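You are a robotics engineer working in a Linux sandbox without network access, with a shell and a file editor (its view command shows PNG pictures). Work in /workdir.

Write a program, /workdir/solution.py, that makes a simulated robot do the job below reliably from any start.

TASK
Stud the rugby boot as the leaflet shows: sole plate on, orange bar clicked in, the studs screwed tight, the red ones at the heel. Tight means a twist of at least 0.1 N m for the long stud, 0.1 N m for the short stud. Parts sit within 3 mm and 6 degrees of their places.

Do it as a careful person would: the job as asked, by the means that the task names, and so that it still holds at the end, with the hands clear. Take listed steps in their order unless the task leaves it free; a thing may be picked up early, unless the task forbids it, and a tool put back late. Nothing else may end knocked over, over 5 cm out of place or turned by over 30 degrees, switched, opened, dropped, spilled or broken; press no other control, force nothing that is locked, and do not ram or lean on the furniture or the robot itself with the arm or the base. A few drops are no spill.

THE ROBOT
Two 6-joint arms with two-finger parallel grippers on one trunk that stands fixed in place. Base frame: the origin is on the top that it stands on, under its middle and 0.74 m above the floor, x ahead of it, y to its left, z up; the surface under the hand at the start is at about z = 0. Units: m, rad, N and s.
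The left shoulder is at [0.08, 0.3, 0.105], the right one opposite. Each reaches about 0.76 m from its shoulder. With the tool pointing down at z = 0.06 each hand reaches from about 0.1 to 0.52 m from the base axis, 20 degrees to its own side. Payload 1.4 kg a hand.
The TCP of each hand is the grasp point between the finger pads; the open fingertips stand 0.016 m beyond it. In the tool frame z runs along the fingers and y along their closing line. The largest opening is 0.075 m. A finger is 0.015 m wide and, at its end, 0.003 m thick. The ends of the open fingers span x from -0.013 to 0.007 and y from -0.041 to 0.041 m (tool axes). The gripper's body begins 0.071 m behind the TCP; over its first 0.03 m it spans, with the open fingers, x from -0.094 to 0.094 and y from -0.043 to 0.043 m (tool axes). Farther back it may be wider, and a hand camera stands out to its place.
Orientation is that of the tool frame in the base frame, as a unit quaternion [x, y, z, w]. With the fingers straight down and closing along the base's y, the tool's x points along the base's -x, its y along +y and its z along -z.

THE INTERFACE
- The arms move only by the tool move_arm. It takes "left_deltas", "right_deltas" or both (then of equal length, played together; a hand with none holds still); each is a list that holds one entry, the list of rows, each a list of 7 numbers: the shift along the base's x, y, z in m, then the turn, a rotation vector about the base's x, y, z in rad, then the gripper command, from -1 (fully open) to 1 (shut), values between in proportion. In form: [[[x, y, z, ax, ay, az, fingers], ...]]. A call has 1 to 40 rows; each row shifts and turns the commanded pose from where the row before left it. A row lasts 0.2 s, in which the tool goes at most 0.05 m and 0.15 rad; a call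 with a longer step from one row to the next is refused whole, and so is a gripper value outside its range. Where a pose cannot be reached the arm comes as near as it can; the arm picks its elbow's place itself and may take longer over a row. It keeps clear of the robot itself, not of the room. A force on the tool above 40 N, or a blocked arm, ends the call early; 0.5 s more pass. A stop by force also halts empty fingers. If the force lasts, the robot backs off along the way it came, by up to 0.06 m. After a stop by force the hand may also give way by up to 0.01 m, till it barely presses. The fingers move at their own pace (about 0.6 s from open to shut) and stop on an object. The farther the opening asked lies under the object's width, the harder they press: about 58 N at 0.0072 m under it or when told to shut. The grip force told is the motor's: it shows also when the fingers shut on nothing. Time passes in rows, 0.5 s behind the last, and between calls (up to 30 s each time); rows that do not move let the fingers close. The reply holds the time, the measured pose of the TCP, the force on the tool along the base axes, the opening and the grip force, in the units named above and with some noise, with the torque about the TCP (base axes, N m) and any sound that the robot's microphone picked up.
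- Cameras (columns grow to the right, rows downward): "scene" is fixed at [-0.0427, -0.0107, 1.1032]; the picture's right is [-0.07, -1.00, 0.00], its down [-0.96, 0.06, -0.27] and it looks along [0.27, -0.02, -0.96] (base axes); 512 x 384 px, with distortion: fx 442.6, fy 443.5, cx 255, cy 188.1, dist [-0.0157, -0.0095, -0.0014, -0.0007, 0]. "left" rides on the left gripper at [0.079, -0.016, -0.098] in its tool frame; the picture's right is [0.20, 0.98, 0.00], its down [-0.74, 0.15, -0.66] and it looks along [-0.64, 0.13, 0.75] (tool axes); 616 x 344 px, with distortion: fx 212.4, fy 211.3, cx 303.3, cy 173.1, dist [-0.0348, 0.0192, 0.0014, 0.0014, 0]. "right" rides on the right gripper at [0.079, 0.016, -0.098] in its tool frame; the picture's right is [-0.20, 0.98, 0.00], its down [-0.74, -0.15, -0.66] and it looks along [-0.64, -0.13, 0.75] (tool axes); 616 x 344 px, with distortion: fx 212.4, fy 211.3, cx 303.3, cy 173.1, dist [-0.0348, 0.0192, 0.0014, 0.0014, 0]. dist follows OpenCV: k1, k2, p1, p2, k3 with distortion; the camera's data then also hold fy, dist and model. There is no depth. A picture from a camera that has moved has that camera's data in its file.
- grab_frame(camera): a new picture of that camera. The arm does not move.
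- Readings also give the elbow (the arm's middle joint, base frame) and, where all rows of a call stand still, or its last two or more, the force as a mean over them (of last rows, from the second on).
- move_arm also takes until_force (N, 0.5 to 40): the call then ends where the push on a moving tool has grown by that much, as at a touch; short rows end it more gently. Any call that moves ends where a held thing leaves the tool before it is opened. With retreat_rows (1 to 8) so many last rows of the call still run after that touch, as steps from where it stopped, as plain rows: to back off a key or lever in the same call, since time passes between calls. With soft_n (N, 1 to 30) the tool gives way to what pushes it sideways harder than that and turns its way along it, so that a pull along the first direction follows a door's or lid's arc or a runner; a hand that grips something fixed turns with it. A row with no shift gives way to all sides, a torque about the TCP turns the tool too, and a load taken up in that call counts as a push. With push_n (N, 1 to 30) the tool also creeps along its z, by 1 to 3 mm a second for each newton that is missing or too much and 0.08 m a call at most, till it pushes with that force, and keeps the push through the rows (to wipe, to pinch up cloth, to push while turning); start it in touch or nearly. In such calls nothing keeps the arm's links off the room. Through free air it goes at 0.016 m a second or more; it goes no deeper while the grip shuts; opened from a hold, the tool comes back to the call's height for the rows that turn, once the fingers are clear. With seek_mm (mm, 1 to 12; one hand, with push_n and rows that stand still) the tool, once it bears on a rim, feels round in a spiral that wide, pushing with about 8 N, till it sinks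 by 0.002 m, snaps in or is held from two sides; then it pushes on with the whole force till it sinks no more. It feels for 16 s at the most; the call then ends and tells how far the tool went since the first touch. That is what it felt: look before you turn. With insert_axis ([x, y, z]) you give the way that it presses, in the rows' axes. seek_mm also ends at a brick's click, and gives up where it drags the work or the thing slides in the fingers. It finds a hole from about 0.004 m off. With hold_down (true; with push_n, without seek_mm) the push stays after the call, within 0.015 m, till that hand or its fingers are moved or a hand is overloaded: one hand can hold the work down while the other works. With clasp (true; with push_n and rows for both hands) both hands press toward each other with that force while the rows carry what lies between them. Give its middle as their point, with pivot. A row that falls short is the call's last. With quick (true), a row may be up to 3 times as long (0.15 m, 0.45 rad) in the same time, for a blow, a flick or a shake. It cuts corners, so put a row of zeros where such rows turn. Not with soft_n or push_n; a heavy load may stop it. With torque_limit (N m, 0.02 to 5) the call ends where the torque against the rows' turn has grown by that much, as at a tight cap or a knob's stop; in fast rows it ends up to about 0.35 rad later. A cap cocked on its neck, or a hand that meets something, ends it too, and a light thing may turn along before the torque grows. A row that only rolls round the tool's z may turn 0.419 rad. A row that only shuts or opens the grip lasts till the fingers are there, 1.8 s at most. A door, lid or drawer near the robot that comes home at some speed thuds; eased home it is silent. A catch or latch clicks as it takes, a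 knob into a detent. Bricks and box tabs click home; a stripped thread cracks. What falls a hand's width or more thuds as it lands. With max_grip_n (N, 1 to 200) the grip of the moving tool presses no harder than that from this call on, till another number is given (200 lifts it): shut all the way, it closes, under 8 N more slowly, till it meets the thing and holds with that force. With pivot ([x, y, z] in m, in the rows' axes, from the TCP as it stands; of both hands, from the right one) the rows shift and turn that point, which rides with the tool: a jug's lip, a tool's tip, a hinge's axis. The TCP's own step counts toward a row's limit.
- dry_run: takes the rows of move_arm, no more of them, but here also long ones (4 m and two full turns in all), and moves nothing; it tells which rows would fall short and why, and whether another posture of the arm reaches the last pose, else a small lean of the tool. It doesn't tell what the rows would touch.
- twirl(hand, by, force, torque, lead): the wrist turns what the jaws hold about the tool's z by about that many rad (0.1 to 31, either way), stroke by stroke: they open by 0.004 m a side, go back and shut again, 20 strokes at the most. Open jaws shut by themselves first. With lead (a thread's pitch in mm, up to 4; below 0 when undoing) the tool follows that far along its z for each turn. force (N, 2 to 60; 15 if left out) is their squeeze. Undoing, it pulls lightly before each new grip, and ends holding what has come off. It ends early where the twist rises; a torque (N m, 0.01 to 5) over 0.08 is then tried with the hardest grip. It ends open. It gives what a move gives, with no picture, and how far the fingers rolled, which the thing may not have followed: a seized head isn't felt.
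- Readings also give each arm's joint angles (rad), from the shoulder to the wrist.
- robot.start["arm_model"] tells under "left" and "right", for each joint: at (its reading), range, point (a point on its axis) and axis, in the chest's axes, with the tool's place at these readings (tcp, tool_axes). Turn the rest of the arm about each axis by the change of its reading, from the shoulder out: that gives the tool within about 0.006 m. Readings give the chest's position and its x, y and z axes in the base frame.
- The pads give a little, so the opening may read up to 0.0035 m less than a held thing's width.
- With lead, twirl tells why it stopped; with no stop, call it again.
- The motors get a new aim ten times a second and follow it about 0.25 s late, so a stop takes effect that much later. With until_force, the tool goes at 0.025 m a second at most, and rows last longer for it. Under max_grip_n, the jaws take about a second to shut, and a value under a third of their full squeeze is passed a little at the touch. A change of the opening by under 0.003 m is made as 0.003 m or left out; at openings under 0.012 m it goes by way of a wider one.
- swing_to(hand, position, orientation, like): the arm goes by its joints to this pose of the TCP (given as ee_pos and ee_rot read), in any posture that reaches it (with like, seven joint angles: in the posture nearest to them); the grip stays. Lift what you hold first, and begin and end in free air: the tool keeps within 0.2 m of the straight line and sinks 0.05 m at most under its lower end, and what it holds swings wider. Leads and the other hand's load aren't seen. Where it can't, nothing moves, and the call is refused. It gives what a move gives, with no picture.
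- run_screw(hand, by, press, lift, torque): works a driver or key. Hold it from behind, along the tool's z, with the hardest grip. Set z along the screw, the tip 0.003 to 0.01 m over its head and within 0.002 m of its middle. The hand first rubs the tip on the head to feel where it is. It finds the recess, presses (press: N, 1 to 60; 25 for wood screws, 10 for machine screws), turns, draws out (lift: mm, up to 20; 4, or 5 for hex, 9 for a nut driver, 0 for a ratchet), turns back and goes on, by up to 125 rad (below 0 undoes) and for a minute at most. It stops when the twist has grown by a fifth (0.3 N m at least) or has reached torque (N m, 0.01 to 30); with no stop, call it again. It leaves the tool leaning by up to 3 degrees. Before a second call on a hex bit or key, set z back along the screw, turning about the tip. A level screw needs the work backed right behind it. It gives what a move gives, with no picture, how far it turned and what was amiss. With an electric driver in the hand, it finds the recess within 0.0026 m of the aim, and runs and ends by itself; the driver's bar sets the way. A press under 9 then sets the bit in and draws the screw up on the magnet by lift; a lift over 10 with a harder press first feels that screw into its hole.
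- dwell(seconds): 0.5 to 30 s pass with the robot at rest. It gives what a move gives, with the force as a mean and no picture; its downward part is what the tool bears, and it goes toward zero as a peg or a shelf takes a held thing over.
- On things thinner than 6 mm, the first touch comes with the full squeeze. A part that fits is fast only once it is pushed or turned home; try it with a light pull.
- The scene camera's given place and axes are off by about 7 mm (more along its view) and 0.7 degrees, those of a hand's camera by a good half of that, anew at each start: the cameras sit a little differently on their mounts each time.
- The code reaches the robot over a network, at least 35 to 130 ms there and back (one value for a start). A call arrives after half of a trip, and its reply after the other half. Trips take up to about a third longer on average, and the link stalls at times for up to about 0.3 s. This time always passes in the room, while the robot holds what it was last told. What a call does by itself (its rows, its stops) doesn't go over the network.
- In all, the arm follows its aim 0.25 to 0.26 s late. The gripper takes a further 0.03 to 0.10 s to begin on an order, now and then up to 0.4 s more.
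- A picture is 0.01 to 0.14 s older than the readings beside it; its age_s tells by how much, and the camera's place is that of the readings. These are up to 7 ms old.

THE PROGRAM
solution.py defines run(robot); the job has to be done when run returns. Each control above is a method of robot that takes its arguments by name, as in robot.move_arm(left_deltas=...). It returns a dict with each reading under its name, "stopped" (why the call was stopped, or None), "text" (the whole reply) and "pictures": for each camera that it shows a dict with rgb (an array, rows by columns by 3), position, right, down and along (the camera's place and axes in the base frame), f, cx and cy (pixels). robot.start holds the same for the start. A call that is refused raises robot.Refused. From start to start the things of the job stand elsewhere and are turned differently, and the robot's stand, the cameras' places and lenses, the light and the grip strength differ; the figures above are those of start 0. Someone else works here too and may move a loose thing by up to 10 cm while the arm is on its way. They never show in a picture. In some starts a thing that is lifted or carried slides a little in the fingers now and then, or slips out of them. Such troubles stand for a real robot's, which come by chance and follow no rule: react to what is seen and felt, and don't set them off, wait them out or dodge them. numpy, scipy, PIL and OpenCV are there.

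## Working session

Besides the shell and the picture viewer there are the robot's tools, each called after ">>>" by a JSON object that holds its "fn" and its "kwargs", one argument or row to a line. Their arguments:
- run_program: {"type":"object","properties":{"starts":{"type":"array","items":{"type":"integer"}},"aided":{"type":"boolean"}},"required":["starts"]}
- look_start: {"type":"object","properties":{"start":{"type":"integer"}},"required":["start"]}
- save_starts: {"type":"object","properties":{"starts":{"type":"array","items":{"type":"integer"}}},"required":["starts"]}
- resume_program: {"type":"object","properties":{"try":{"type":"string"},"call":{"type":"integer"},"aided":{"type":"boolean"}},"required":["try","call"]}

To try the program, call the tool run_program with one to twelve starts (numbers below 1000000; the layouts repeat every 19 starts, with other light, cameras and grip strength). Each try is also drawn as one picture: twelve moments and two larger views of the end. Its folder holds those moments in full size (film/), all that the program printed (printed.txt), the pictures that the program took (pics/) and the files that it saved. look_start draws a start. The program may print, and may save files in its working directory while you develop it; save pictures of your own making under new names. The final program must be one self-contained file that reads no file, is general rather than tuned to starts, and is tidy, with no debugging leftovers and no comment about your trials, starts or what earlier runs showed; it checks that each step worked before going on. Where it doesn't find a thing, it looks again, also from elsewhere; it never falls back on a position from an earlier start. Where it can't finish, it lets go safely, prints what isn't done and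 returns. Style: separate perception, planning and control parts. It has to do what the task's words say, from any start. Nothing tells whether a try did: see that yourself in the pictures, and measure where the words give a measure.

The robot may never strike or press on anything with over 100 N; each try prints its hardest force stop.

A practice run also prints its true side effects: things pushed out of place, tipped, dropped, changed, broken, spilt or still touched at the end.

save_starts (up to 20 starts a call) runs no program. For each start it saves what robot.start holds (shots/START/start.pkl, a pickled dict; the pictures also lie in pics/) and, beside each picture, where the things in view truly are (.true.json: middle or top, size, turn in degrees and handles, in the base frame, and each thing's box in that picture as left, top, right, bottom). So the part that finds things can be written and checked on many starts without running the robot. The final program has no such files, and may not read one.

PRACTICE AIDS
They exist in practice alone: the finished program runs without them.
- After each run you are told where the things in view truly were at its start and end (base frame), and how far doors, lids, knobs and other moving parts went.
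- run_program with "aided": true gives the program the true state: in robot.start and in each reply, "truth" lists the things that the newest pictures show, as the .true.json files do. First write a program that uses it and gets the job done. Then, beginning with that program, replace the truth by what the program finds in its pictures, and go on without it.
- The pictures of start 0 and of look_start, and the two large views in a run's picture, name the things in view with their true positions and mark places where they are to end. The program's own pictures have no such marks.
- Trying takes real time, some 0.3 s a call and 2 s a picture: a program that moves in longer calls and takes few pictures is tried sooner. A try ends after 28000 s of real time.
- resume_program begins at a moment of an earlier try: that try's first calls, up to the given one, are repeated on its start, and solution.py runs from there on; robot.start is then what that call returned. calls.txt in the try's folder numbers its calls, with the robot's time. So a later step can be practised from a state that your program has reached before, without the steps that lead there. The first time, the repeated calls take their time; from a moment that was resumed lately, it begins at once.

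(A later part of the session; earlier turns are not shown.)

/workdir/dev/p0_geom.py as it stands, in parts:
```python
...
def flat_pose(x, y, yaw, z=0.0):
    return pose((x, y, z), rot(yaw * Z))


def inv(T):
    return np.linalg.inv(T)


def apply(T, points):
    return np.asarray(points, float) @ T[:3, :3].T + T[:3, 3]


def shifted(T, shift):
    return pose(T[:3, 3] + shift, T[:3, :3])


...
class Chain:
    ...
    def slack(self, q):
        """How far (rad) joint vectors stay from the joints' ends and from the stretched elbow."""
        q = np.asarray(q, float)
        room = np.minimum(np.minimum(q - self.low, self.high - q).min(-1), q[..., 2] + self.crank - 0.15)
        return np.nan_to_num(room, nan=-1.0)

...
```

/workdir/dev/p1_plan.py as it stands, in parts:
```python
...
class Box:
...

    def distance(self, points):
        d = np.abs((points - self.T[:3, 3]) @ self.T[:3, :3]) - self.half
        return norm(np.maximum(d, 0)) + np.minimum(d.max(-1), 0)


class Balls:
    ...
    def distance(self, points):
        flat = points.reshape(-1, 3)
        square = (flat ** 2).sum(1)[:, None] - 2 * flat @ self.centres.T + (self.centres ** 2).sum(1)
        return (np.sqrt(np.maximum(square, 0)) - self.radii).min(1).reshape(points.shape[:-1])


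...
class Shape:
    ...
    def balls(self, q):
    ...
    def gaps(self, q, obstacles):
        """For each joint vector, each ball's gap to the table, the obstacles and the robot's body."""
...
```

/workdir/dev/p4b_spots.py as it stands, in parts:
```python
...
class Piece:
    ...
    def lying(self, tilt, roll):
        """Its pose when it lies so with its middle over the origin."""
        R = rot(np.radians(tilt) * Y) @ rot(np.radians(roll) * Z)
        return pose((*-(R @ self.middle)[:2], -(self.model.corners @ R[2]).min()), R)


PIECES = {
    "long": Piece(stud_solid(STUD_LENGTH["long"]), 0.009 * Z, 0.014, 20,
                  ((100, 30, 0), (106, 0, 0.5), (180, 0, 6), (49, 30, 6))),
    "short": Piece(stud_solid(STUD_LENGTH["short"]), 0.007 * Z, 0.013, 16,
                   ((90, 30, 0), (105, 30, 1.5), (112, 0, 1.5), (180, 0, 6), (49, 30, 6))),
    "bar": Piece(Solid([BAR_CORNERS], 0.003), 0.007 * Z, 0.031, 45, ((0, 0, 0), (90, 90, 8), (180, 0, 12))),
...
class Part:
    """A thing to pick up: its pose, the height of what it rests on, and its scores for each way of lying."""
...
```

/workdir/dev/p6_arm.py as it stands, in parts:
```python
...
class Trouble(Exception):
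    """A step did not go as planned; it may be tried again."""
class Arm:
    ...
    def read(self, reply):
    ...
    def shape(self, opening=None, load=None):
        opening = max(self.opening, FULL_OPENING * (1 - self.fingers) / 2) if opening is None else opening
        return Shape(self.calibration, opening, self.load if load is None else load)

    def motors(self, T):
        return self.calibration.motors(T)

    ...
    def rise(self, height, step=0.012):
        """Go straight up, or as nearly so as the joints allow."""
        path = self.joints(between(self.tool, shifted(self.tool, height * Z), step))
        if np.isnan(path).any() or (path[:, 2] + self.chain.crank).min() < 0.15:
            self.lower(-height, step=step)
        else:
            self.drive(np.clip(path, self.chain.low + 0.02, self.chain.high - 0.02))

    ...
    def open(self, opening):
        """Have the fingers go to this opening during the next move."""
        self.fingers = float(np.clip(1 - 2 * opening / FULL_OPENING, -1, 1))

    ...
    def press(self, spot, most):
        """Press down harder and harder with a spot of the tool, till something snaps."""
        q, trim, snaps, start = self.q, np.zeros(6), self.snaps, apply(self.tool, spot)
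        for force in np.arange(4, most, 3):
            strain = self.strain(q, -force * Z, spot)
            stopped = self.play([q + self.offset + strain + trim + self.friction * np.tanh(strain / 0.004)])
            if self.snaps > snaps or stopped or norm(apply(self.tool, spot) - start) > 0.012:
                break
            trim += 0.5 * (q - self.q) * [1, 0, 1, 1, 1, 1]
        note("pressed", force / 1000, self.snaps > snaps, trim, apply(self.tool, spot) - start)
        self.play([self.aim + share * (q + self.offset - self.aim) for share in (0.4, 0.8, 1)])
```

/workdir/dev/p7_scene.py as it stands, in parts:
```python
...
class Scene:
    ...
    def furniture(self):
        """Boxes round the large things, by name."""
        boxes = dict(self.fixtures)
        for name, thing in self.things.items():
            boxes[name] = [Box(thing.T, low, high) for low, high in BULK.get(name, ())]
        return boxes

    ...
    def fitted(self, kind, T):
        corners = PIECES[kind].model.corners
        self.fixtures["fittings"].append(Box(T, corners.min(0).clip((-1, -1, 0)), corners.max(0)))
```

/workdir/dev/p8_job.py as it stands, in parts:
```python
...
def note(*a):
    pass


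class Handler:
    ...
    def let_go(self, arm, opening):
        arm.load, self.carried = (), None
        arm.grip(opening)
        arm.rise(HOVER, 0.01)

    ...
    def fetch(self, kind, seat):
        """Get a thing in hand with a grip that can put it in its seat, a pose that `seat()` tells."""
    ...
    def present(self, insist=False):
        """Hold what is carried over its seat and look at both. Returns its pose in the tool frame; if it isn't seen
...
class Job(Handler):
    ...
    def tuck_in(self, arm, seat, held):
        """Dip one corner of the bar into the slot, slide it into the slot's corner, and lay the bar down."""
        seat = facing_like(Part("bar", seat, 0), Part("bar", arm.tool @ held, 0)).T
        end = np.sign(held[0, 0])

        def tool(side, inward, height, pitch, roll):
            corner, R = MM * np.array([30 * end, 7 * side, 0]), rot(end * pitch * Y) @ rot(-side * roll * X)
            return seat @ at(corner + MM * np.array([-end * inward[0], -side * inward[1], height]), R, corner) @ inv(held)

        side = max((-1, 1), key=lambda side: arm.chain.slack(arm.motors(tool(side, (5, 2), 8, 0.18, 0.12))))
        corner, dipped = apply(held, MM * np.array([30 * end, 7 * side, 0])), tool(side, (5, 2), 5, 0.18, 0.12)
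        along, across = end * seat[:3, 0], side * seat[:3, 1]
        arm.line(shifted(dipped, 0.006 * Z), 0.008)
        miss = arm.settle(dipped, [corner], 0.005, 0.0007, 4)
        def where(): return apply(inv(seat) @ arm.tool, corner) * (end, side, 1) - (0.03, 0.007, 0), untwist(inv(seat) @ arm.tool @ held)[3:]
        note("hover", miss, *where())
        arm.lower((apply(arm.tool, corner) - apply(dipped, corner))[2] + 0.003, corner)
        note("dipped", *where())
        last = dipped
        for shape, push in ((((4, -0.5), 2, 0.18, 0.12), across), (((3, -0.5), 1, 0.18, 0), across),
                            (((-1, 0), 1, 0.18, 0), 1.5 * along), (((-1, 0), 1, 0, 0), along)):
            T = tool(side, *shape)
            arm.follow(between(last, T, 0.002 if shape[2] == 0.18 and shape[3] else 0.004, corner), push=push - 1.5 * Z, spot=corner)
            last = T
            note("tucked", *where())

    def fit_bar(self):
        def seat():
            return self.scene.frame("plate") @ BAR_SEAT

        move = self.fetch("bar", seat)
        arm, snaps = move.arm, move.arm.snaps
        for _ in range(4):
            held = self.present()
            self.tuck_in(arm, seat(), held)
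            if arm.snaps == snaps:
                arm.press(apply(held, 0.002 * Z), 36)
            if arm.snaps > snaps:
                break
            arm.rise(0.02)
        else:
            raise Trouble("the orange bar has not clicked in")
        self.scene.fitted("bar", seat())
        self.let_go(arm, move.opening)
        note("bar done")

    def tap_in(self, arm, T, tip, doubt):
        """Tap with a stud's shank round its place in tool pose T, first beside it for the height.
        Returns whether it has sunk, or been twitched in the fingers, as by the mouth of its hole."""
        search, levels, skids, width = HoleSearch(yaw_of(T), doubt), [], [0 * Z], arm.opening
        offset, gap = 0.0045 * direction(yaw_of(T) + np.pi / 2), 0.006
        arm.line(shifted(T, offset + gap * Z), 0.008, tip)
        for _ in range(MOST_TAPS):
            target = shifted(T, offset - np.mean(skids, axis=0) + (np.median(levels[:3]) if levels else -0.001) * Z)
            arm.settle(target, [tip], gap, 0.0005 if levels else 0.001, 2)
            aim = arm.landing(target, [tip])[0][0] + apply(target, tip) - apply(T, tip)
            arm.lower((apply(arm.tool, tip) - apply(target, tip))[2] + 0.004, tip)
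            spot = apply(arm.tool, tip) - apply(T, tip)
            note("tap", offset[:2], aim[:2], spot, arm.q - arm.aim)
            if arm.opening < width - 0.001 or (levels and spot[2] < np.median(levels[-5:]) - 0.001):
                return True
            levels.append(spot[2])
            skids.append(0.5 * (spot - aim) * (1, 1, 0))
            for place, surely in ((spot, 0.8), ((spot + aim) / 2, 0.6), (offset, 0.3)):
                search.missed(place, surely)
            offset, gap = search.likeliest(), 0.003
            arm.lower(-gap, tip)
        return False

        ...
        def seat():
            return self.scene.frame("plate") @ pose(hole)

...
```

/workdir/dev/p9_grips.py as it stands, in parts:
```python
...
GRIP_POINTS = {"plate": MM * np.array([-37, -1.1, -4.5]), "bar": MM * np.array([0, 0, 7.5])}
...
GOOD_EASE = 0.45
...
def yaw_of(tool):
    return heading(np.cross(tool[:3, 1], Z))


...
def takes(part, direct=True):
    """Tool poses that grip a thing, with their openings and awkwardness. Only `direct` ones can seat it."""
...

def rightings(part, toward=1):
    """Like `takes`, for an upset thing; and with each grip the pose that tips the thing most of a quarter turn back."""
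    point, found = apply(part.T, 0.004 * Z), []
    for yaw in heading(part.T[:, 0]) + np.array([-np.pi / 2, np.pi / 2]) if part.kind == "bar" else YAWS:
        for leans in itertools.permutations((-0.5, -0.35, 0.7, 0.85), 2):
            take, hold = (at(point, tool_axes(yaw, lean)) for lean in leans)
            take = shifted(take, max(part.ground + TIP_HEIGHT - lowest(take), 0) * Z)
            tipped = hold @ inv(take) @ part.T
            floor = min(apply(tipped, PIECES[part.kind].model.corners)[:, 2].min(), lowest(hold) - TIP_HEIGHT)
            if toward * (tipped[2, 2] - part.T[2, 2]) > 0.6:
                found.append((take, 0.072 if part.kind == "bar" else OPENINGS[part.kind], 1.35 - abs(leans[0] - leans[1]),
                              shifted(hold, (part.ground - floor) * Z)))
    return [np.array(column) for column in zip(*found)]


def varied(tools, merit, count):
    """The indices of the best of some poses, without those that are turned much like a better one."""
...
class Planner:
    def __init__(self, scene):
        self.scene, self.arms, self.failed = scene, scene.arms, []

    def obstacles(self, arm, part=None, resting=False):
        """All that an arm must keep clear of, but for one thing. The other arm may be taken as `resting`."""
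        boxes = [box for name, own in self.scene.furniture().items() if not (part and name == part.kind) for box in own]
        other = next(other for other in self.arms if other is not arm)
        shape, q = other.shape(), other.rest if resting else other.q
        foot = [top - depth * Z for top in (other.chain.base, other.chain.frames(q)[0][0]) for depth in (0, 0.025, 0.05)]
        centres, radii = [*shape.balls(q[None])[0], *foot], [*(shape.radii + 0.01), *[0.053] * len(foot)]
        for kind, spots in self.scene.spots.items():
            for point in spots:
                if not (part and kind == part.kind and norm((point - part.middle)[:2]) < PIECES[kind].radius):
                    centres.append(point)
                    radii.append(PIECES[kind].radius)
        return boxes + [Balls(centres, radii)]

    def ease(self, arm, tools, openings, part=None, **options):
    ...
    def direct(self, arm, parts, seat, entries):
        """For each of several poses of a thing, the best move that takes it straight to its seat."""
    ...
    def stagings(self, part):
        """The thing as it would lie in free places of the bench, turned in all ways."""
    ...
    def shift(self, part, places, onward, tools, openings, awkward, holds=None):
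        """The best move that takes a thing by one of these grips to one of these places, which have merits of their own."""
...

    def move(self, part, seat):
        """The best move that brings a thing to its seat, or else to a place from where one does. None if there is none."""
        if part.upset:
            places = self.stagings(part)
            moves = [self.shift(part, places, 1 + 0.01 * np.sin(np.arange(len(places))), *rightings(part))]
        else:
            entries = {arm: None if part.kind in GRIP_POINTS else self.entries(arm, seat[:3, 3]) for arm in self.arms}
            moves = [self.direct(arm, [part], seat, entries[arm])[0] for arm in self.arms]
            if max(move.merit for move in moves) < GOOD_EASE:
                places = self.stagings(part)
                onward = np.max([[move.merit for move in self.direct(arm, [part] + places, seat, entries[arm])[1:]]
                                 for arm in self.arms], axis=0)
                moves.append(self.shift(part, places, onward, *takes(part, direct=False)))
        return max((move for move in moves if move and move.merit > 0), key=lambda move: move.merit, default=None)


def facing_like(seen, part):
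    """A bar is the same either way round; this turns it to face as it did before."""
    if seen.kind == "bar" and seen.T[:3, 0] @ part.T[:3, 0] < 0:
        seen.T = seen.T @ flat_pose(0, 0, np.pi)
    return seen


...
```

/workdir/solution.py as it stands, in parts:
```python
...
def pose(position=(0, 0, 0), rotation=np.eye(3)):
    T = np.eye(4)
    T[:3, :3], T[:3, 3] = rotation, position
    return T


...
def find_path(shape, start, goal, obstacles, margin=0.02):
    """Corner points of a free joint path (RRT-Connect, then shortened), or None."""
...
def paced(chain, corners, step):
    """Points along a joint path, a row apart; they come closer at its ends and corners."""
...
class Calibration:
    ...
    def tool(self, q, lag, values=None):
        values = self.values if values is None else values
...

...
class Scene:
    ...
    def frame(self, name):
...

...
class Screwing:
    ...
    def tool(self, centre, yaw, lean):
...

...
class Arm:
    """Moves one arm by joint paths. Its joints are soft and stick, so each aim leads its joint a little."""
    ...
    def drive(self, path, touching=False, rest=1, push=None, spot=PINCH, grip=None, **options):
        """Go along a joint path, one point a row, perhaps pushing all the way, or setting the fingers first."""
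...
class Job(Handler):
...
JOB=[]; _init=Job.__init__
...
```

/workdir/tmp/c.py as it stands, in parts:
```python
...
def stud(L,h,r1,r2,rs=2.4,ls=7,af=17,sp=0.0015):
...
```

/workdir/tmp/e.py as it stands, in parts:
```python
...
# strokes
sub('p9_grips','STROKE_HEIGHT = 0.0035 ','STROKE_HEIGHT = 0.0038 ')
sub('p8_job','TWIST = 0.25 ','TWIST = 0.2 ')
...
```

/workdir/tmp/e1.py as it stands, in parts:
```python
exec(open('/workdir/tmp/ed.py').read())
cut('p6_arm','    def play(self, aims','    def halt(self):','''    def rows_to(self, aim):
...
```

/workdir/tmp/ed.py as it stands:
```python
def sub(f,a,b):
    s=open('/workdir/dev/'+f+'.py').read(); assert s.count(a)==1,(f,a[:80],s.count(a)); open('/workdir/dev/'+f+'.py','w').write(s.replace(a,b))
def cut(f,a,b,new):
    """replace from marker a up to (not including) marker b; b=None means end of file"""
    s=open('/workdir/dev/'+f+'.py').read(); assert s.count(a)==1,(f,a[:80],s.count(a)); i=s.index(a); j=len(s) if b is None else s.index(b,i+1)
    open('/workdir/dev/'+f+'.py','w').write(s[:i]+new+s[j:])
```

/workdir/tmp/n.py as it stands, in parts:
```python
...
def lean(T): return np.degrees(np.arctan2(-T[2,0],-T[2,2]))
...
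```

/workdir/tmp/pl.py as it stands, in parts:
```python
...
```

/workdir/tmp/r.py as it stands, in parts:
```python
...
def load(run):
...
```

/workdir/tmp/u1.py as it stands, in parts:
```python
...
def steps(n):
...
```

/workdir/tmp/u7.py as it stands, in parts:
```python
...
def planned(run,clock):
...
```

```bash
cd /workdir && cat > tmp/bt.py <<'E'
import pickle,sys,glob,numpy as np
for p in sys.argv[1:]:
  for d in sorted(glob.glob(f'/workdir/runs/{p}*')):
    L=pickle.load(open(d+'/log.pkl','rb')); t=[]
    for k,e in L[1:]:
        if k!='note': continue
        if e['tag']=='dipped': t=[]
        if e['tag']=='tucked': t.append((e['a'][0]*1000).round().astype(int).tolist())
        if e['tag']=='pressed': print(d[-2:],'OK ' if e['a'][1] else 'NO ',f"y{t[1][1]} {t[-1]} {e['a'][0]*1000:.0f}N dz{e['a'][3][2]*1000:.0f}".replace(', ',','),end='; ')
E
python tmp/bt.py 039 041 043; python tmp/pl.py 043_start93 303 310 | cut -c1-220
```

```text
20 OK  y0 [1,-1,1] 13N dz-3; 23 OK  y1 [1,-2,1] 22N dz-6; 24 OK  y2 [3,-1,3] 19N dz-4; 26 OK  y1 [4,-1,2] 16N dz-5; 27 OK  y2 [2,0,2] 13N dz-3; 31 OK  y2 [1,-1,1] 13N dz-4; 35 OK  y2 [1,0,2] 16N dz-6; 36 OK  y1 [2,-1,3] 13N dz-3; 37 OK  y2 [1,-1,2] 22N dz-10; 38 OK  y2 [2,-1,1] 13N dz-5; 48 NO  y8 [6,-1,5] 28N dz-12; 48 NO  y1 [7,-1,2] 34N dz-11; 48 OK  y2 [3,0,2] 19N dz-6; 60 OK  y2 [2,0,2] 16N dz-4; 63 OK  y1 [3,-1,2] 19N dz-6; 64 NO  y7 [6,-2,7] 22N dz-10; 64 OK  y1 [2,-2,1] 16N dz-5; 66 OK  y2 [3,0,1] 10N dz-3; 67 OK  y2 [2,0,2] 16N dz-5; 68 NO  y6 [6,1,8] 28N dz-11; 68 OK  y2 [4,1,3] 19N dz-6; 69 OK  y2 [4,-1,5] 16N dz-8; 70 OK  y1 [2,0,1] 13N dz-3; 71 OK  y2 [1,-1,0] 16N dz-4; 72 NO  y-1 [1,-3,11] 31N dz-11; 72 NO  y-1 [-1,-3,7] 34N dz-8; 72 NO  y0 [-2,-2,7] 34N dz-11; 72 OK  y2 [3,0,2] 19N dz-4; 74 OK  y2 [3,-2,2] 10N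 dz-3; 76 OK  y2 [3,0,2] 19N dz-5; 77 OK  y1 [2,-1,2] 16N dz-4; 78 OK  y1 [2,-1,1] 13N dz-4; 80 NO  y9 [8,-1,5] 31N dz-12; 80 NO  y1 [-1,-2,6] 34N dz-11; 80 NO  y1 [1,-2,6] 34N dz-11; 80 NO  y1 [1,-2,5] 34N dz-11; 80 OK  y1 [0,-1,1] 13N dz-4; 81 OK  y0 [2,-1,2] 16N dz-3; 82 OK  y1 [3,-1,2] 13N dz-4; 83 OK  y1 [1,-1,1] 16N dz-5; 84 OK  y1 [2,-1,1] 16N dz-4; 88 OK  y1 [2,-1,2] 13N dz-4; 92 OK  y2 [2,0,5] 19N dz-6; 93 NO  y7 [3,2,10] 31N dz-12; 93 NO  y6 [0,2,12] 34N dz-12; 93 NO  y8 [4,1,11] 34N dz-13; 93 NO  y1 [0,-1,7] 34N dz-11; 93 NO  y2 [1,0,5] 34N dz-9; 93 OK  y2 [0,0,5] 34N dz-11; 94 OK  y2 [2,-2,1] 16N dz-5; 303.0 l n3 q [-0.788  0.178  1.438  1.309 -0.036 -0.745] aim-q [-0.009 -0.009  0.016  0.015 -0.022  0.022] tcp [319.1  82.  167.5] op 0.0127 F [ 8. -3.  7.]  
303.0 -- tucked
304.9 l n5 q [-0.733  0.272  1.325  1.422 -0.142 -0.803] aim-q [ 0.005  0.022 -0.008  0.038 -0.028 -0.006] tcp [320.5  81.5 164.6] op 0.0127 F [-6.  4. -4.]  
304.9 -- tucked
306.2 l n2 q [-0.729  0.267  1.335  1.421 -0.118 -0.817] aim-q [ 0.018 -0.017  0.018  0.019  0.044 -0.02 ] tcp [323.3  86.3 164. ] op 0.0127 F [ 4. -9.  5.]  
306.2 -- tucked
306.2 -- trouble
307.5 l n2 q [-0.731  0.288  1.236  1.506 -0.122 -0.817] aim-q [ 0.003  0.016 -0.018  0.014  0.002 -0.002] tcp [321.8  86.7 181.7] op 0.0127 F [-6.  5. -5.]  
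```

```bash
cd /workdir && python - <<'E'
exec(open('/workdir/tmp/ed.py').read())
sub('p8_job','''        """Dip one corner of the bar into the slot, slide it into the slot's corner, and lay the bar down."""''','''        """Dip one corner of the bar into the slot, slide it into the slot's corner, and lay the bar down.
        Returns whether the slot's side stopped it."""''')
sub('p8_job','''            last = T
            note("tucked", *where())
''','''            last = T
            note("tucked", *where())
            if (apply(arm.tool, corner) - apply(T, corner)) @ across > 0.0045:
                return False
        return True
''')
cut('p8_job','''        move = self.fetch("bar", seat)''','''    def tap_in(''','''        if not any(arm.snaps for arm in self.arms):
            move = self.fetch("bar", seat)
            for _ in range(3):
                held = self.present()
                if self.tuck_in(move.arm, seat(), held):
                    move.arm.press(apply(held, 0.002 * Z), 36)
                    break
                move.arm.rise(0.02)
            if not move.arm.snaps:
                raise Trouble("the orange bar has not clicked in")
            self.let_go(move.arm, move.opening)
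        self.scene.fitted("bar", seat())
        note("bar done")

''')
sub('p6_arm','''        q, trim, snaps, start = self.q, np.zeros(6), self.snaps, apply(self.tool, spot)''','''        q, trim, start = self.q, np.zeros(6), apply(self.tool, spot)''')
sub('p6_arm','if self.snaps > snaps or stopped','if self.snaps or stopped')
sub('p6_arm','force / 1000, self.snaps > snaps,','force / 1000, bool(self.snaps),')
E
grep -l "snap" runs/04[13]*/calls.txt 2>/dev/null | head -2; python - <<'E'
import pickle,glob,collections
c=collections.Counter()
for d in glob.glob('/workdir/runs/04[13]*')+glob.glob('/workdir/runs/039*'):
    L=pickle.load(open(d+'/log.pkl','rb'))
    for k,e in L[1:]:
        if k=='play' and 'heard' in e['text']: c[(e['text'][e['text'].index('heard'):][:40],e['tag'])]+=1
print(c)
E
python tmp/n.py 043_start81 plan "at part" floor gripped trouble worse | awk '$1>560 && $1<720 || $1>1000 && $1<1150' | cut -c1-150;  python tmp/pl.py 043_start81 600 620 | cut -c1-250; python tmp/pl.py 043_start81 1044 1056 | cut -c1-200
```

```text
Counter({('heard: snap', 'tucked'): 34, ('heard: thud', 'pulled'): 2})
595 plan: long[132, -231, 9] y67 t106 s43 L m0.05 15>15 ST [144, 137]  || [130, -232, 9] y115 t104
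614 trouble: the arm does not reach there  || [130, -232, 9] y115 t104
630 plan: long[132, -231, 9] y66 t106 s44 L m0.03 5>5 ST [142, 136]  || [130, -232, 9] y115 t104
650 at part: long[132, -231, 9] y67 t106 s48 0.6 [0.0,-0.8,0.4]  || [130, -232, 9] y113 t104
652 gripped: 22.9  || [125, -244, 9] y41 t98
669 plan: long[142, 142, 8] y-103 t100 s57 L m0.81 -30>70  || [139, 145, 9] y-103 t100
680 floor: 0.2  || [139, 145, 9] y-103 t100
680 at part: long[142, 143, 8] y-103 t100 s53 0.5 [0.0,-0.4,1.4]  || [139, 145, 9] y-103 t100
681 gripped: 18.5  || [139, 145, 9] y-101 t100
1003 plan: short[394, -296, 8] y-180 t90 s35 R m0.44 20>20 ST [320, -357]  || [394, -296, 9] y180 t90
1016 at part: short[393, -297, 9] y180 t90 s35 1.2 [-0.7,0.1,0.2]  || [394, -296, 9] y180 t90
1017 gripped: 18.1  || [394, -295, 9] y-119 t90
1032 plan: short[320, -362, 8] y90 t90 s20 R m0.92 -30>60  || [317, -365, 9] y90 t90
1046 floor: -0.8  || [317, -365, 9] y90 t90
1046 at part: short[318, -364, 9] y93 t90 s30 0.4 [0.2,-0.7,0.4]  || [317, -365, 9] y90 t90
1048 gripped: 18.1  || [315, -366, 9] y83 t90
1052 trouble: it slipped from the fingers  || [392, -311, 9] y169 t90
1063 plan: short[443, -309, 9] y36 t90 s26 R m0.44 20>20 ST [365, -320]  || [439, -310, 9] y39 t90
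1077 at part: short[442, -310, 8] y40 t90 s39 0.2 [1.1,-0.5,1.3]  || [439, -310, 9] y39 t90
1078 gripped: 18.1  || [439, -310, 9] y41 t90
1091 plan: short[365, -315, 8] y94 t90 s46 R m0.93 -30>60  || [363, -315, 9] y94 t90
1100 floor: -1.3  || [363, -315, 9] y94 t90
1100 at part: short[364, -314, 8] y96 t90 s38 0.7 [0.6,-0.5,-0.1]  || [363, -315, 9] y94 t90
1102 gripped: 18.5  || [362, -316, 9] y109 t91
601.8 r n14 q [-0.702 -0.506  1.491  1.299 -0.002  0.007] aim-q [-0.004 -0.007 -0.009  0.014  0.     0.003] tcp [ 224.  -443.1  330.7] op 0.0751 F [ 2.  1. -3.]  
611.6 l n39 q [-1.42   0.778  0.967  1.004  0.163  1.295] aim-q [-0.009  0.018  0.001 -0.025 -0.011 -0.003] tcp [ 132.3 -231.4   70.6] op 0.0400 F [-0. 12. -2.]  
611.6 view left
614.4 l n4 q [-1.422  0.777  1.037  0.941  0.166  1.304] aim-q [-0.015  0.027  0.078 -0.085  0.009  0.004] tcp [ 131.6 -230.5   53. ] op 0.0400 F [ 0.  0. -0.] the arm does not reach there 
614.4 -- trouble
615.4 l n0 q [-1.421  0.777  1.037  0.941  0.166  1.304] aim-q [-0.002  0.     0.     0.    -0.    -0.   ] tcp [ 132.  -230.4   53. ] op 0.0518 F [-1. -0.  0.]  
617.0 l n4 q [-1.417  0.78   0.86   1.115  0.164  1.302] aim-q [ 0.002  0.025 -0.022  0.016  0.002 -0.004] tcp [ 130.8 -228.2   96.3] op 0.0518 F [-2. 13. -5.]  
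1045.0 r n1 q [ 0.236  0.171  2.251  0.838 -0.506  1.356] aim-q [ 0.    -0.003  0.003 -0.004 -0.004 -0.018] tcp [ 320.6 -358.8   23. ] op 0.0322 F [-0.  1. -1.]  
1046.3 r n3 q [ 0.248  0.193  2.272  0.812 -0.525  1.356] aim-q [ 0.005  0.018  0.02  -0.025 -0.009 -0.005] tcp [ 317.9 -360.4   16.5] op 0.0322 F [2. 2. 5.]  
1046.3 -- floor
1046.3 -- at part
1047.8 r n0 q [ 0.248  0.195  2.274  0.815 -0.53   1.354] aim-q [ 0.005  0.016  0.019 -0.028 -0.004 -0.003] tcp [ 316.8 -361.3   16.3] op 0.0181 F [0. 1. 4.]  
1047.8 -- gripped
1049.6 r n5 q [ 0.246  0.103  2.189  0.986 -0.53   1.354] aim-q [ 0.003 -0.015 -0.007  0.01  -0.004 -0.012] tcp [ 318.1 -360.8   56.7] op 0.0181 F [ 0.  2. -3.]  
1051.7 r n21 q [ 0.445 -0.01   2.084  0.768 -0.429  0.909] aim-q [ 0.433 -0.143 -0.157 -0.464  0.299 -1.01 ] tcp [ 372.  -264.2   93.7] op 0.0000 F [ 1. -1. -2.] it slipped from the fingers stopped in
1051.7 -- trouble
1052.7 r n0 q [ 0.445 -0.01   2.084  0.766 -0.429  0.904] aim-q [-0.    -0.    -0.     0.002 -0.     0.005] tcp [ 372.  -264.    93.4] op 0.0281 F [-0.  0.  1.]  
1054.3 r n4 q [ 0.438 -0.033  1.946  0.93  -0.429  0.904] aim-q [-0.004 -0.017 -0.009  0.009 -0.     0.006] tcp [ 372.7 -263.3  133. ] op 0.0281 F [-1.  1. -4.]  
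```

```bash
cd /workdir && python - <<'E'
import pickle,glob,numpy as np
out=[]
for d in sorted(glob.glob('/workdir/runs/04[13]*')+glob.glob('/workdir/runs/039*')):
    L=pickle.load(open(d+'/log.pkl','rb'))
    for k,e in L[1:]:
        if k=='note' and e['tag']=='plan':
            p,m=e['a']; me=m['merit'] if m else -1
            if me<0.3: out.append((round(me,2),d[-11:-8],int(d[-2:])%19,p['kind'],(p['middle'][:2]*1000).round().astype(int).tolist(),m and m['hand'][0],m and m['final']))
for o in sorted(out): print(*o,end=' | ')
E
sed -n 30,80p tmp/u1.py; cat tmp/u7.py | head -30
```

```text
-1 041 2 plate [362, 143] None None | -1 041 2 plate [362, 143] None None | -1 041 6 long [137, -289] None None | -0.55 039 2 plate [740, -162] r False | -0.55 039 2 plate [740, -162] r False | -0.36 039 2 plate [740, -162] r False | -0.36 039 2 plate [740, -162] r False | -0.36 039 2 plate [740, -162] r False | 0.0 041 2 plate [372, 127] r False | 0.02 041 2 plate [361, 146] r False | 0.02 041 2 plate [376, 144] l False | 0.02 041 2 plate [393, 154] r False | 0.02 041 6 long [137, -289] r False | 0.03 039 5 long [134, -231] l False | 0.03 043 5 long [132, -231] l False | 0.05 041 2 plate [376, 149] r True | 0.05 043 5 long [132, -231] l False | 0.06 039 5 long [134, -230] r False | 0.07 039 16 short [248, -291] r False | 0.07 043 16 short [256, -291] r False | 0.08 043 2 plate [735, -157] r False | 0.09 041 2 plate [734, -157] r False | 0.09 041 17 long [139, -256] r False | 0.1 041 17 long [139, -256] r False | 0.12 041 6 long [139, -291] r False | 0.12 041 17 long [139, -256] l False | 0.14 041 7 plate [513, 453] l False | 0.14 041 12 plate [287, 282] l False | 0.14 043 8 long [356, -219] r False | 0.15 039 8 long [354, -218] r False | 0.15 043 17 plate [302, 305] l True | 0.16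 039 17 long [134, -256] r False | 0.17 041 17 plate [270, 418] l True | 0.17 043 17 long [134, -257] l False | 0.19 041 17 long [139, -256] r False | 0.22 039 7 plate [511, 453] l False | 0.22 043 6 long [138, -289] l False | 0.23 039 1 plate [288, 266] l False | 0.23 039 12 plate [283, 281] l False | 0.24 039 4 plate [299, 355] l False | 0.25 039 8 plate [300, 275] l False | 0.25 039 17 plate [269, 416] l False | 0.25 041 13 long [417, -171] r False | 0.25 043 1 plate [284, 267] l False | 0.26 039 0 long [424, -172] r False | 0.27 043 7 plate [513, 454] l False | 0.28 039 16 long [454, -172] r False | 0.28 043 2 plate [360, 145] r True | 0.28 043 12 plate [283, 282] l False | 0.29 043 0 long [425, -174] r False | 0.29 043 16 long [460, -173] r False | 0.29 043 17 plate [269, 416] l False |     return out
def steps(n):
    job,parts=world(n); sc=job.scene; B=sc.frame('boot'); h=0
    for i,P in enumerate([Part('plate',sc.frame('plate'),0.012)]+parts):
        sc.spots={k:[p.middle for p in parts[max(i-1,0):] if p.kind==k] for k in PIECES}
        seat=B if P.kind=='plate' else B@BAR_SEAT if P.kind=='bar' else B@pose(HOLES[min(h,5)])
        yield job,P,seat
        if P.kind=='plate': sc.things['plate'].T=B
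        else: sc.fitted(P.kind,seat); h+=P.kind!='bar'
if __name__=='__main__':
  only=[a for a in sys.argv[1:] if not a.isdigit()]
  for n in [int(a) for a in sys.argv[1:] if a.isdigit()] or range(19):
    line=f'{n:2d} '; why=[]; t0=time.time()
    for job,P,seat in steps(n):
        if only and P.kind not in only: continue
        pl=job.planner; m=pl.move(P,seat)
        if m is None: line+="|"+P.kind[0]+" None"; continue
        line+=f"|{P.kind[0]}{np.degrees(P.tilt):.0f} {m.arm.hand[0].upper()}{m.merit:.1f} {lean(m.take):.0f}>"+(f"{lean(m.leave):.0f}" if m.final else 'ST')
        if m.merit<0.2: why.append(explain(pl,m,P))
    print(line,'%.0fs'%(time.time()-t0),*['\n      '+w for w in why],flush=True)
exec(open("/workdir/tmp/u3.py").read().split("\nif __name__")[0])
def planned(run,clock):
    job=state(run,clock); L=load(run); e=[e for k,e in L if k=='note' and e['tag']=='plan' and abs(e['clock']-clock)<1][0]; a=e['a'][0]
    for arm in job.arms: arm.q=arm.rest
    P=Part(a['kind'],a['T'],a['ground']); job.scene.spots={k:[np.array(t['centre'])+(P.middle-min((np.array(t['centre']) for t in e['truth']),key=lambda c:norm(c-P.middle))) for t in e['truth'] if t['name']==NAME[k] and t['centre'][2]<0.1] for k in PIECES}
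    return job,P
if __name__=='__main__':
  for run,clock in (('041_start74',595),('039_start36',575),('039_start36',149),('041_start63',605),('041_start63',190)):
    try: job,P=planned(run,clock)
    except IndexError: print(run,[round(e['clock']) for k,e in load(run) if k=='note' and e['tag']=='plan']); continue
    seat=job.scene.frame('boot')@(pose(HOLES[1]) if P.kind!='bar' else BAR_SEAT); t0=time.time(); m=job.planner.move(P,seat)
    print(run,clock,'%.1fs'%(time.time()-t0),None if m is None else (m.arm.hand,'%.2f'%m.merit,round(lean(m.take)),m.final,explain(job.planner,m,P)))
```

```bash
cd /workdir && cat > tmp/u9.py <<'E'
exec(open("/workdir/tmp/u7.py").read().split("\nif __name__=='__main__':\n  for run,clock")[0])
def limits(job,P,top=4):
    pl=job.planner; tools,ops,awk=takes(P,False); N=[k for k,v in job.scene.furniture().items() for b in v]+['balls']
    for arm in job.arms:
        raw=pl.ease(arm,tools,ops,P); e=raw*(1-np.minimum(awk,0.8)); obs=pl.obstacles(arm,P,True)
        print(arm.hand,'n>0',(raw>0).sum(),'raw max %.2f'%raw.max())
        for k in list(varied(tools,e,top))+[raw.argmax()]:
            T=tools[k]; q=arm.motors(np.array([T,shifted(T,0.04*Z)])); sl=arm.chain.slack(q).min()
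            if not sl>-0.3: continue
            sh=arm.shape(ops[k],()); g=sh.gaps(q,obs); r=g/sh.margins; i,j=np.unravel_index(r.argmin(),r.shape); b=sh.balls(q)[i,j]; d=[o.distance(b[None])[0]-sh.radii[j] for o in obs]
            print('   e%.2f raw%.2f yaw %.0f lean %.0f roll %.2f slack %.2f gap %.1f ball %d/%d'%(e[k],raw[k],np.degrees(yaw_of(T)),lean(T),T[2,1],sl,g[i,j]*1000,j,len(sh.tool)),(b*1000).round(),N[np.argmin(d)] if min(d)<g[i,j]+1e-6 else 'self/table',q[0].round(2))
if __name__=='__main__':
    for a in sys.argv[1:]:
        run,clock=a.split('@'); job,P=planned(run,float(clock)); print(run,P.middle); limits(job,P)
E
python tmp/n.py 043_start92 plan | grep "256, -291" | cut -c1-80; python tmp/u9.py 043_start81@595
```

```text
1959 plan: short[256, -291, 9] y86 t112 s39 R m0.07 -0>-0 ST [189, -357]  || [25
043_start81 [ 0.1319 -0.2307  0.0092]
left n>0 18 raw max 0.50
   e0.18 raw0.50 yaw -8 lean 15 roll -0.30 slack 0.54 gap 1.2 ball 0/47 [ 130. -214.    3.] self/table [-1.43  0.79  1.13  0.84  0.17  1.3 ]
   e0.17 raw0.46 yaw -8 lean 5 roll -0.30 slack 0.44 gap 1.1 ball 0/47 [ 129. -214.    3.] self/table [-1.37  0.86  1.01  0.94 -0.02  1.24]
   e0.13 raw0.34 yaw -23 lean 10 roll -0.30 slack 0.47 gap 0.8 ball 14/47 [ 115. -251.   16.] self/table [-1.38  0.85  1.02  0.9  -0.02  1.01]
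   e0.08 raw0.15 yaw -23 lean 20 roll -0.30 slack 0.66 gap 0.4 ball 3/47 [ 147. -215.   18.] holder [-1.43  0.75  1.2   0.73  0.15  1.05]
   e0.18 raw0.50 yaw -8 lean 15 roll -0.30 slack 0.54 gap 1.2 ball 0/47 [ 130. -214.    3.] self/table [-1.43  0.79  1.13  0.84  0.17  1.3 ]
right n>0 7 raw max 0.43
   e0.09 raw0.33 yaw 7 lean -5 roll -0.30 slack 0.21 gap 0.8 ball 14/47 [ 128. -256.   16.] holder [ 0.79 -0.19  2.47  1.14 -0.17 -0.69]
   e0.06 raw0.16 yaw -8 lean -0 roll -0.30 slack 0.20 gap 0.5 ball 4/47 [ 153. -210.   21.] holder [ 0.75 -0.24  2.49  1.15 -0.18 -0.9 ]
   e0.09 raw0.43 yaw 7 lean -0 roll -0.30 slack 0.21 gap 1.0 ball 0/47 [ 120. -216.    3.] self/table [ 0.87 -0.27  2.51  1.14 -0.21 -0.76]
```

```bash
cd /workdir && cat tmp/u5.py; python - <<'E'
exec(open('/workdir/tmp/ed.py').read())
sub('p9_grips','def rightings(part, toward=1):','def rightings(part):')
sub('p9_grips','if toward * (tipped[2, 2] - part.T[2, 2]) > 0.6:','if tipped[2, 2] - part.T[2, 2] > 0.6:')
sub('p9_grips','''        self.scene, self.arms, self.failed = scene, scene.arms, []
''','''        self.scene, self.arms, self.failed = scene, scene.arms, []
        self.leeway = 0.0          # how far a finger may push small loose things aside
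''')
sub('p9_grips','''        boxes = [box for name, own in self.scene.furniture().items() if not (part and name == part.kind) for box in own]
''','''        boxes = [box.shrunk(self.leeway * (name == "holder")) for name, own in self.scene.furniture().items()
                 if not (part and name == part.kind) for box in own]
''')
sub('p9_grips','radii.append(PIECES[kind].radius)','radii.append(PIECES[kind].radius - self.leeway)')
sub('p1_plan','''    def distance(self, points):
        d = np.abs(''','''    def shrunk(self, by):
        half = self.half - (by, by, 0)
        return Box(self.T, -half, half)

    def distance(self, points):
        d = np.abs(''')
cut('p9_grips','    def move(self, part, seat):','''

def facing_like''','''    def moves(self, part, seat):
        """Moves that bring a thing to its seat or, if those are hard, to a place from where they are easier."""
        entries = {arm: None if part.kind in GRIP_POINTS else self.entries(arm, seat[:3, 3]) for arm in self.arms}
        moves = [self.direct(arm, [part], seat, entries[arm])[0] for arm in self.arms]
        if max(move.merit for move in moves) < GOOD_EASE:
            places = self.stagings(part)
            onward = np.max([[move.merit for move in self.direct(arm, [part] + places, seat, entries[arm])[1:]]
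                             for arm in self.arms], axis=0)
            moves.append(self.shift(part, places, onward, *takes(part, direct=False)))
        return moves

    def tippings(self, part):
        """Moves that tip an upset thing back or, if those are hard, bring it to a place where they are easier."""
        places, ways = self.stagings(part), rightings(part)
        moves = [self.shift(part, places, 1 + 0.01 * np.sin(np.arange(len(places))), *ways)]
        if moves[0] is None or moves[0].merit < 0.5 * GOOD_EASE:
            tools = np.array([place.T for place in places]).reshape(-1, 1, 4, 4) @ inv(part.T) @ ways[0]
            onward = np.max([self.ease(arm, tools, ways[1], part).max(1) for arm in self.arms], axis=0)
            moves.append(self.shift(part, places, onward, *takes(part, direct=False)))
        return moves

    def move(self, part, seat):
        """The best next move for a thing on its way to its seat; None if there is none."""
        for self.leeway in (0, 0.004, 0.008):
            moves = [move for move in (self.tippings(part) if part.upset else self.moves(part, seat)) if move and move.merit > 0]
            if moves:
                break
        self.leeway = 0.0
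        return max(moves, key=lambda move: move.merit, default=None)
''')
E
cat > tmp/u10.py <<'E'
# random poses of dropped parts on a layout: is there a move?
exec(open('/workdir/tmp/u1.py').read().split("if __name__")[0])
rng=np.random.default_rng(int(sys.argv[1])); kind=sys.argv[2]; att=[a[:2] for a in PIECES[kind].attitudes]; att=[att[int(i)] for i in sys.argv[3].split(',')]
for job,P0,seat in steps(int(sys.argv[1])):
    if P0.kind==kind: break
sc=job.scene; pl=job.planner; sc.spots[kind]=[]; out=[]
obs=[b for n,bs in sc.furniture().items() for b in bs]
for i in range(int(sys.argv[4])):
    while True:
        xy=rng.uniform((0.12,-0.45),(0.55,0.45)); c=np.r_[xy,0.008]
        if min(o.distance(c[None])[0] for o in obs)>PIECES[kind].radius+0.002: break
    t,r=att[i%len(att)]; yaw=rng.uniform(0,6.28); P=Part(kind,flat_pose(*xy,yaw)@PIECES[kind].lying(t,r),0); t0=time.time(); m=pl.move(P,seat)
    after='' if m is None else ' >t%.0f'%np.degrees(Part(kind,m.leave@inv(m.take)@P.T,0).tilt)
    print(f"({xy[0]*1000:.0f},{xy[1]*1000:.0f}) d{min(o.distance(c[None])[0] for o in obs)*1000:.0f} t{t}",'NONE' if m is None else f"{m.arm.hand[0]}{m.merit:.2f}{after}",'%.0fs'%(time.time()-t0),end=' | ',flush=True)
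E
(python tmp/u10.py 0 bar 1,1,2 24 > tmp/o1.txt 2>&1 &) ; python tmp/u10.py 0 short 0,0,3,4 28; sleep 20; echo; cat tmp/o1.txt
```

```text
exec(open('/workdir/tmp/u1.py').read().split("if __name__")[0])
for n in (0,3,7):
  for job,P,seat in steps(n):
    if P.kind=='plate': continue
    for att in ([(90,90),(180,0)] if P.kind=='bar' else [(180,0)]):
      line=''
      for yaw in (0,1,2,4) if P.kind=='bar' else (0,):
        Q=Part(P.kind,flat_pose(*P.middle[:2],yaw,P.ground)@PIECES[P.kind].lying(*att),P.ground); m=job.planner.move(Q,seat)
        line+=' | None' if m is None else f" | {m.arm.hand[0]} {m.merit:.2f} {lean(m.take):.0f}>{lean(m.leave):.0f} tilt {np.degrees(np.arccos((m.leave@inv(m.take)@Q.T)[2,2])):.0f}"
      print(n,P.kind,att,line)
(394,-207) d19 t90 r0.44 >t90 6s | (127,282) d21 t90 r0.03 >t90 6s | (381,207) d63 t180 l0.48 >t111 1s | (522,284) d39 t49 l1.08 >t1 0s | (489,-420) d129 t90 r0.73 >t0 0s | (196,327) d90 t90 l0.45 >t90 7s | (249,-70) d66 t180 r0.49 >t111 1s | (173,154) d78 t49 l1.26 >t1 0s | (549,433) d73 t90 l0.43 >t90 5s | (400,170) d26 t90 l0.27 >t90 6s | (178,199) d72 t180 l0.49 >t111 1s | (253,-13) d62 t49 l0.62 >t49 8s | (366,-160) d19 t90 r0.19 >t90 3s | (265,-98) d50 t90 r0.45 >t90 4s | (218,111) d105 t180 l0.49 >t111 1s | (478,258) d64 t49 l1.26 >t1 0s | (497,-397) d128 t90 r0.44 >t90 3s | (185,-45) d131 t90 r0.46 >t90 4s | (219,-403) d63 t180 r0.29 >t103 0s | (205,-368) d60 t49 r1.03 >t1 0s | (248,155) d76 t90 l0.97 >t0 0s | (165,116) d96 t90 r0.74 >t0 0s | (309,409) d118 t180 l0.49 >t111 0s | (303,108) d20 t49 l0.27 >t49 5s | (446,-2) d27 t90 l0.11 >t90 3s | (458,-77) d40 t90 l0.24 >t90 3s | (169,206) d63 t180 l0.49 >t111 1s | (536,-437) d163 t49 r0.94 >t1 0s | 
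(138,-435) d42 t90 r0.29 >t13 0s | (512,96) d44 t90 r0.25 >t13 0s | (354,392) d72 t180 l0.35 >t111 0s | (196,327) d90 t90 l0.71 >t90 4s | (249,-70) d66 t90 r0.67 >t90 4s | (173,154) d78 t180 r0.34 >t111 0s | (549,433) d73 t90 l0.35 >t21 0s | (253,-13) d62 t90 l0.58 >t90 4s | (288,351) d130 t180 l0.36 >t111 0s | (478,258) d64 t90 l0.33 >t21 0s | (497,-397) d128 t90 r0.34 >t21 0s | (185,-45) d131 t180 l0.26 >t111 0s | (219,-403) d63 t90 r0.71 >t90 3s | (205,-368) d60 t90 r0.70 >t90 3s | (248,155) d76 t180 l0.56 >t180 5s | (165,116) d96 t90 r0.33 >t21 0s | (309,409) d118 t90 l0.35 >t21 0s | (548,404) d52 t180 l0.33 >t111 0s | (348,257) d82 t90 l0.35 >t21 0s | (436,190) d53 t90 l0.58 >t90 3s | (169,206) d63 t180 l0.36 >t111 0s | (536,-437) d163 t90 r0.70 >t90 3s | (542,411) d61 t90 l0.70 >t90 3s | (474,-18) d53 t180 l0.35 >t180 4s | 
```

```bash
cd /workdir && cat mk; cat > dev/y7.py <<'E'
RNG=None; DROP={'left':{},'n':None}
_rows=Arm.rows_to; _travel=Arm.travel
def rows_to(arm,aim):
    if DROP['n'] is not None:
        DROP['n']-=1
        if DROP['n']<0: arm.open(max(arm.opening+0.02,0.03)); DROP['done']=True
    return _rows(arm,aim)
def travel(arm,goal,obstacles,step=0.035):
    job=JOB[0]; kind=job.carried[0].kind if job.carried and len(arm.load) else None
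    if kind and DROP['left'].get(kind,0)>0 and not job.carried[0].upset and DROP.get('id')!=id(job.carried[0]) and RNG.random()<0.8:
        DROP['id']=id(job.carried[0]); DROP['left'][kind]-=1
        corners=find_path(arm.shape(),arm.q,goal,obstacles); path=paced(arm.chain,[arm.q,*corners],step); k=min(int(RNG.integers(0,13)),len(path)-3)
        DROP['n']=k; load,arm.load=arm.load,()
        try: arm.drive(path[:k+5],rest=1)
        finally: DROP['n']=None
        note('dropped',kind,k,arm.tool[:3,3]); raise Trouble('it slipped from the fingers')
    if kind: DROP['id']=id(job.carried[0])
    return _travel(arm,goal,obstacles,step)
Arm.rows_to=rows_to; Arm.travel=travel
def screw_down(job,stud): job.scene.fitted(stud.kind,job.scene.frame('plate')@pose(stud.hole+0.005*Z))
Job.screw_down=screw_down
_work=work
def work(robot):
    global RNG
    RNG=np.random.default_rng(int(abs(robot.start['left_ee_pos'][0]*1e4+robot.start['right_ee_pos'][2]*1e7)))
    DROP['left']=dict(plate=int(RNG.random()<0.6),bar=3,long=2,short=3)
    _work(robot)
E
./mk dev/y7.py && python -c "import ast;ast.parse(open('solution.py').read())"
```

```text
#!/bin/bash
cd /workdir; cat $(cat parts.txt) dev/dbg.py "$@" > solution.py; python -c "import solution"
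```

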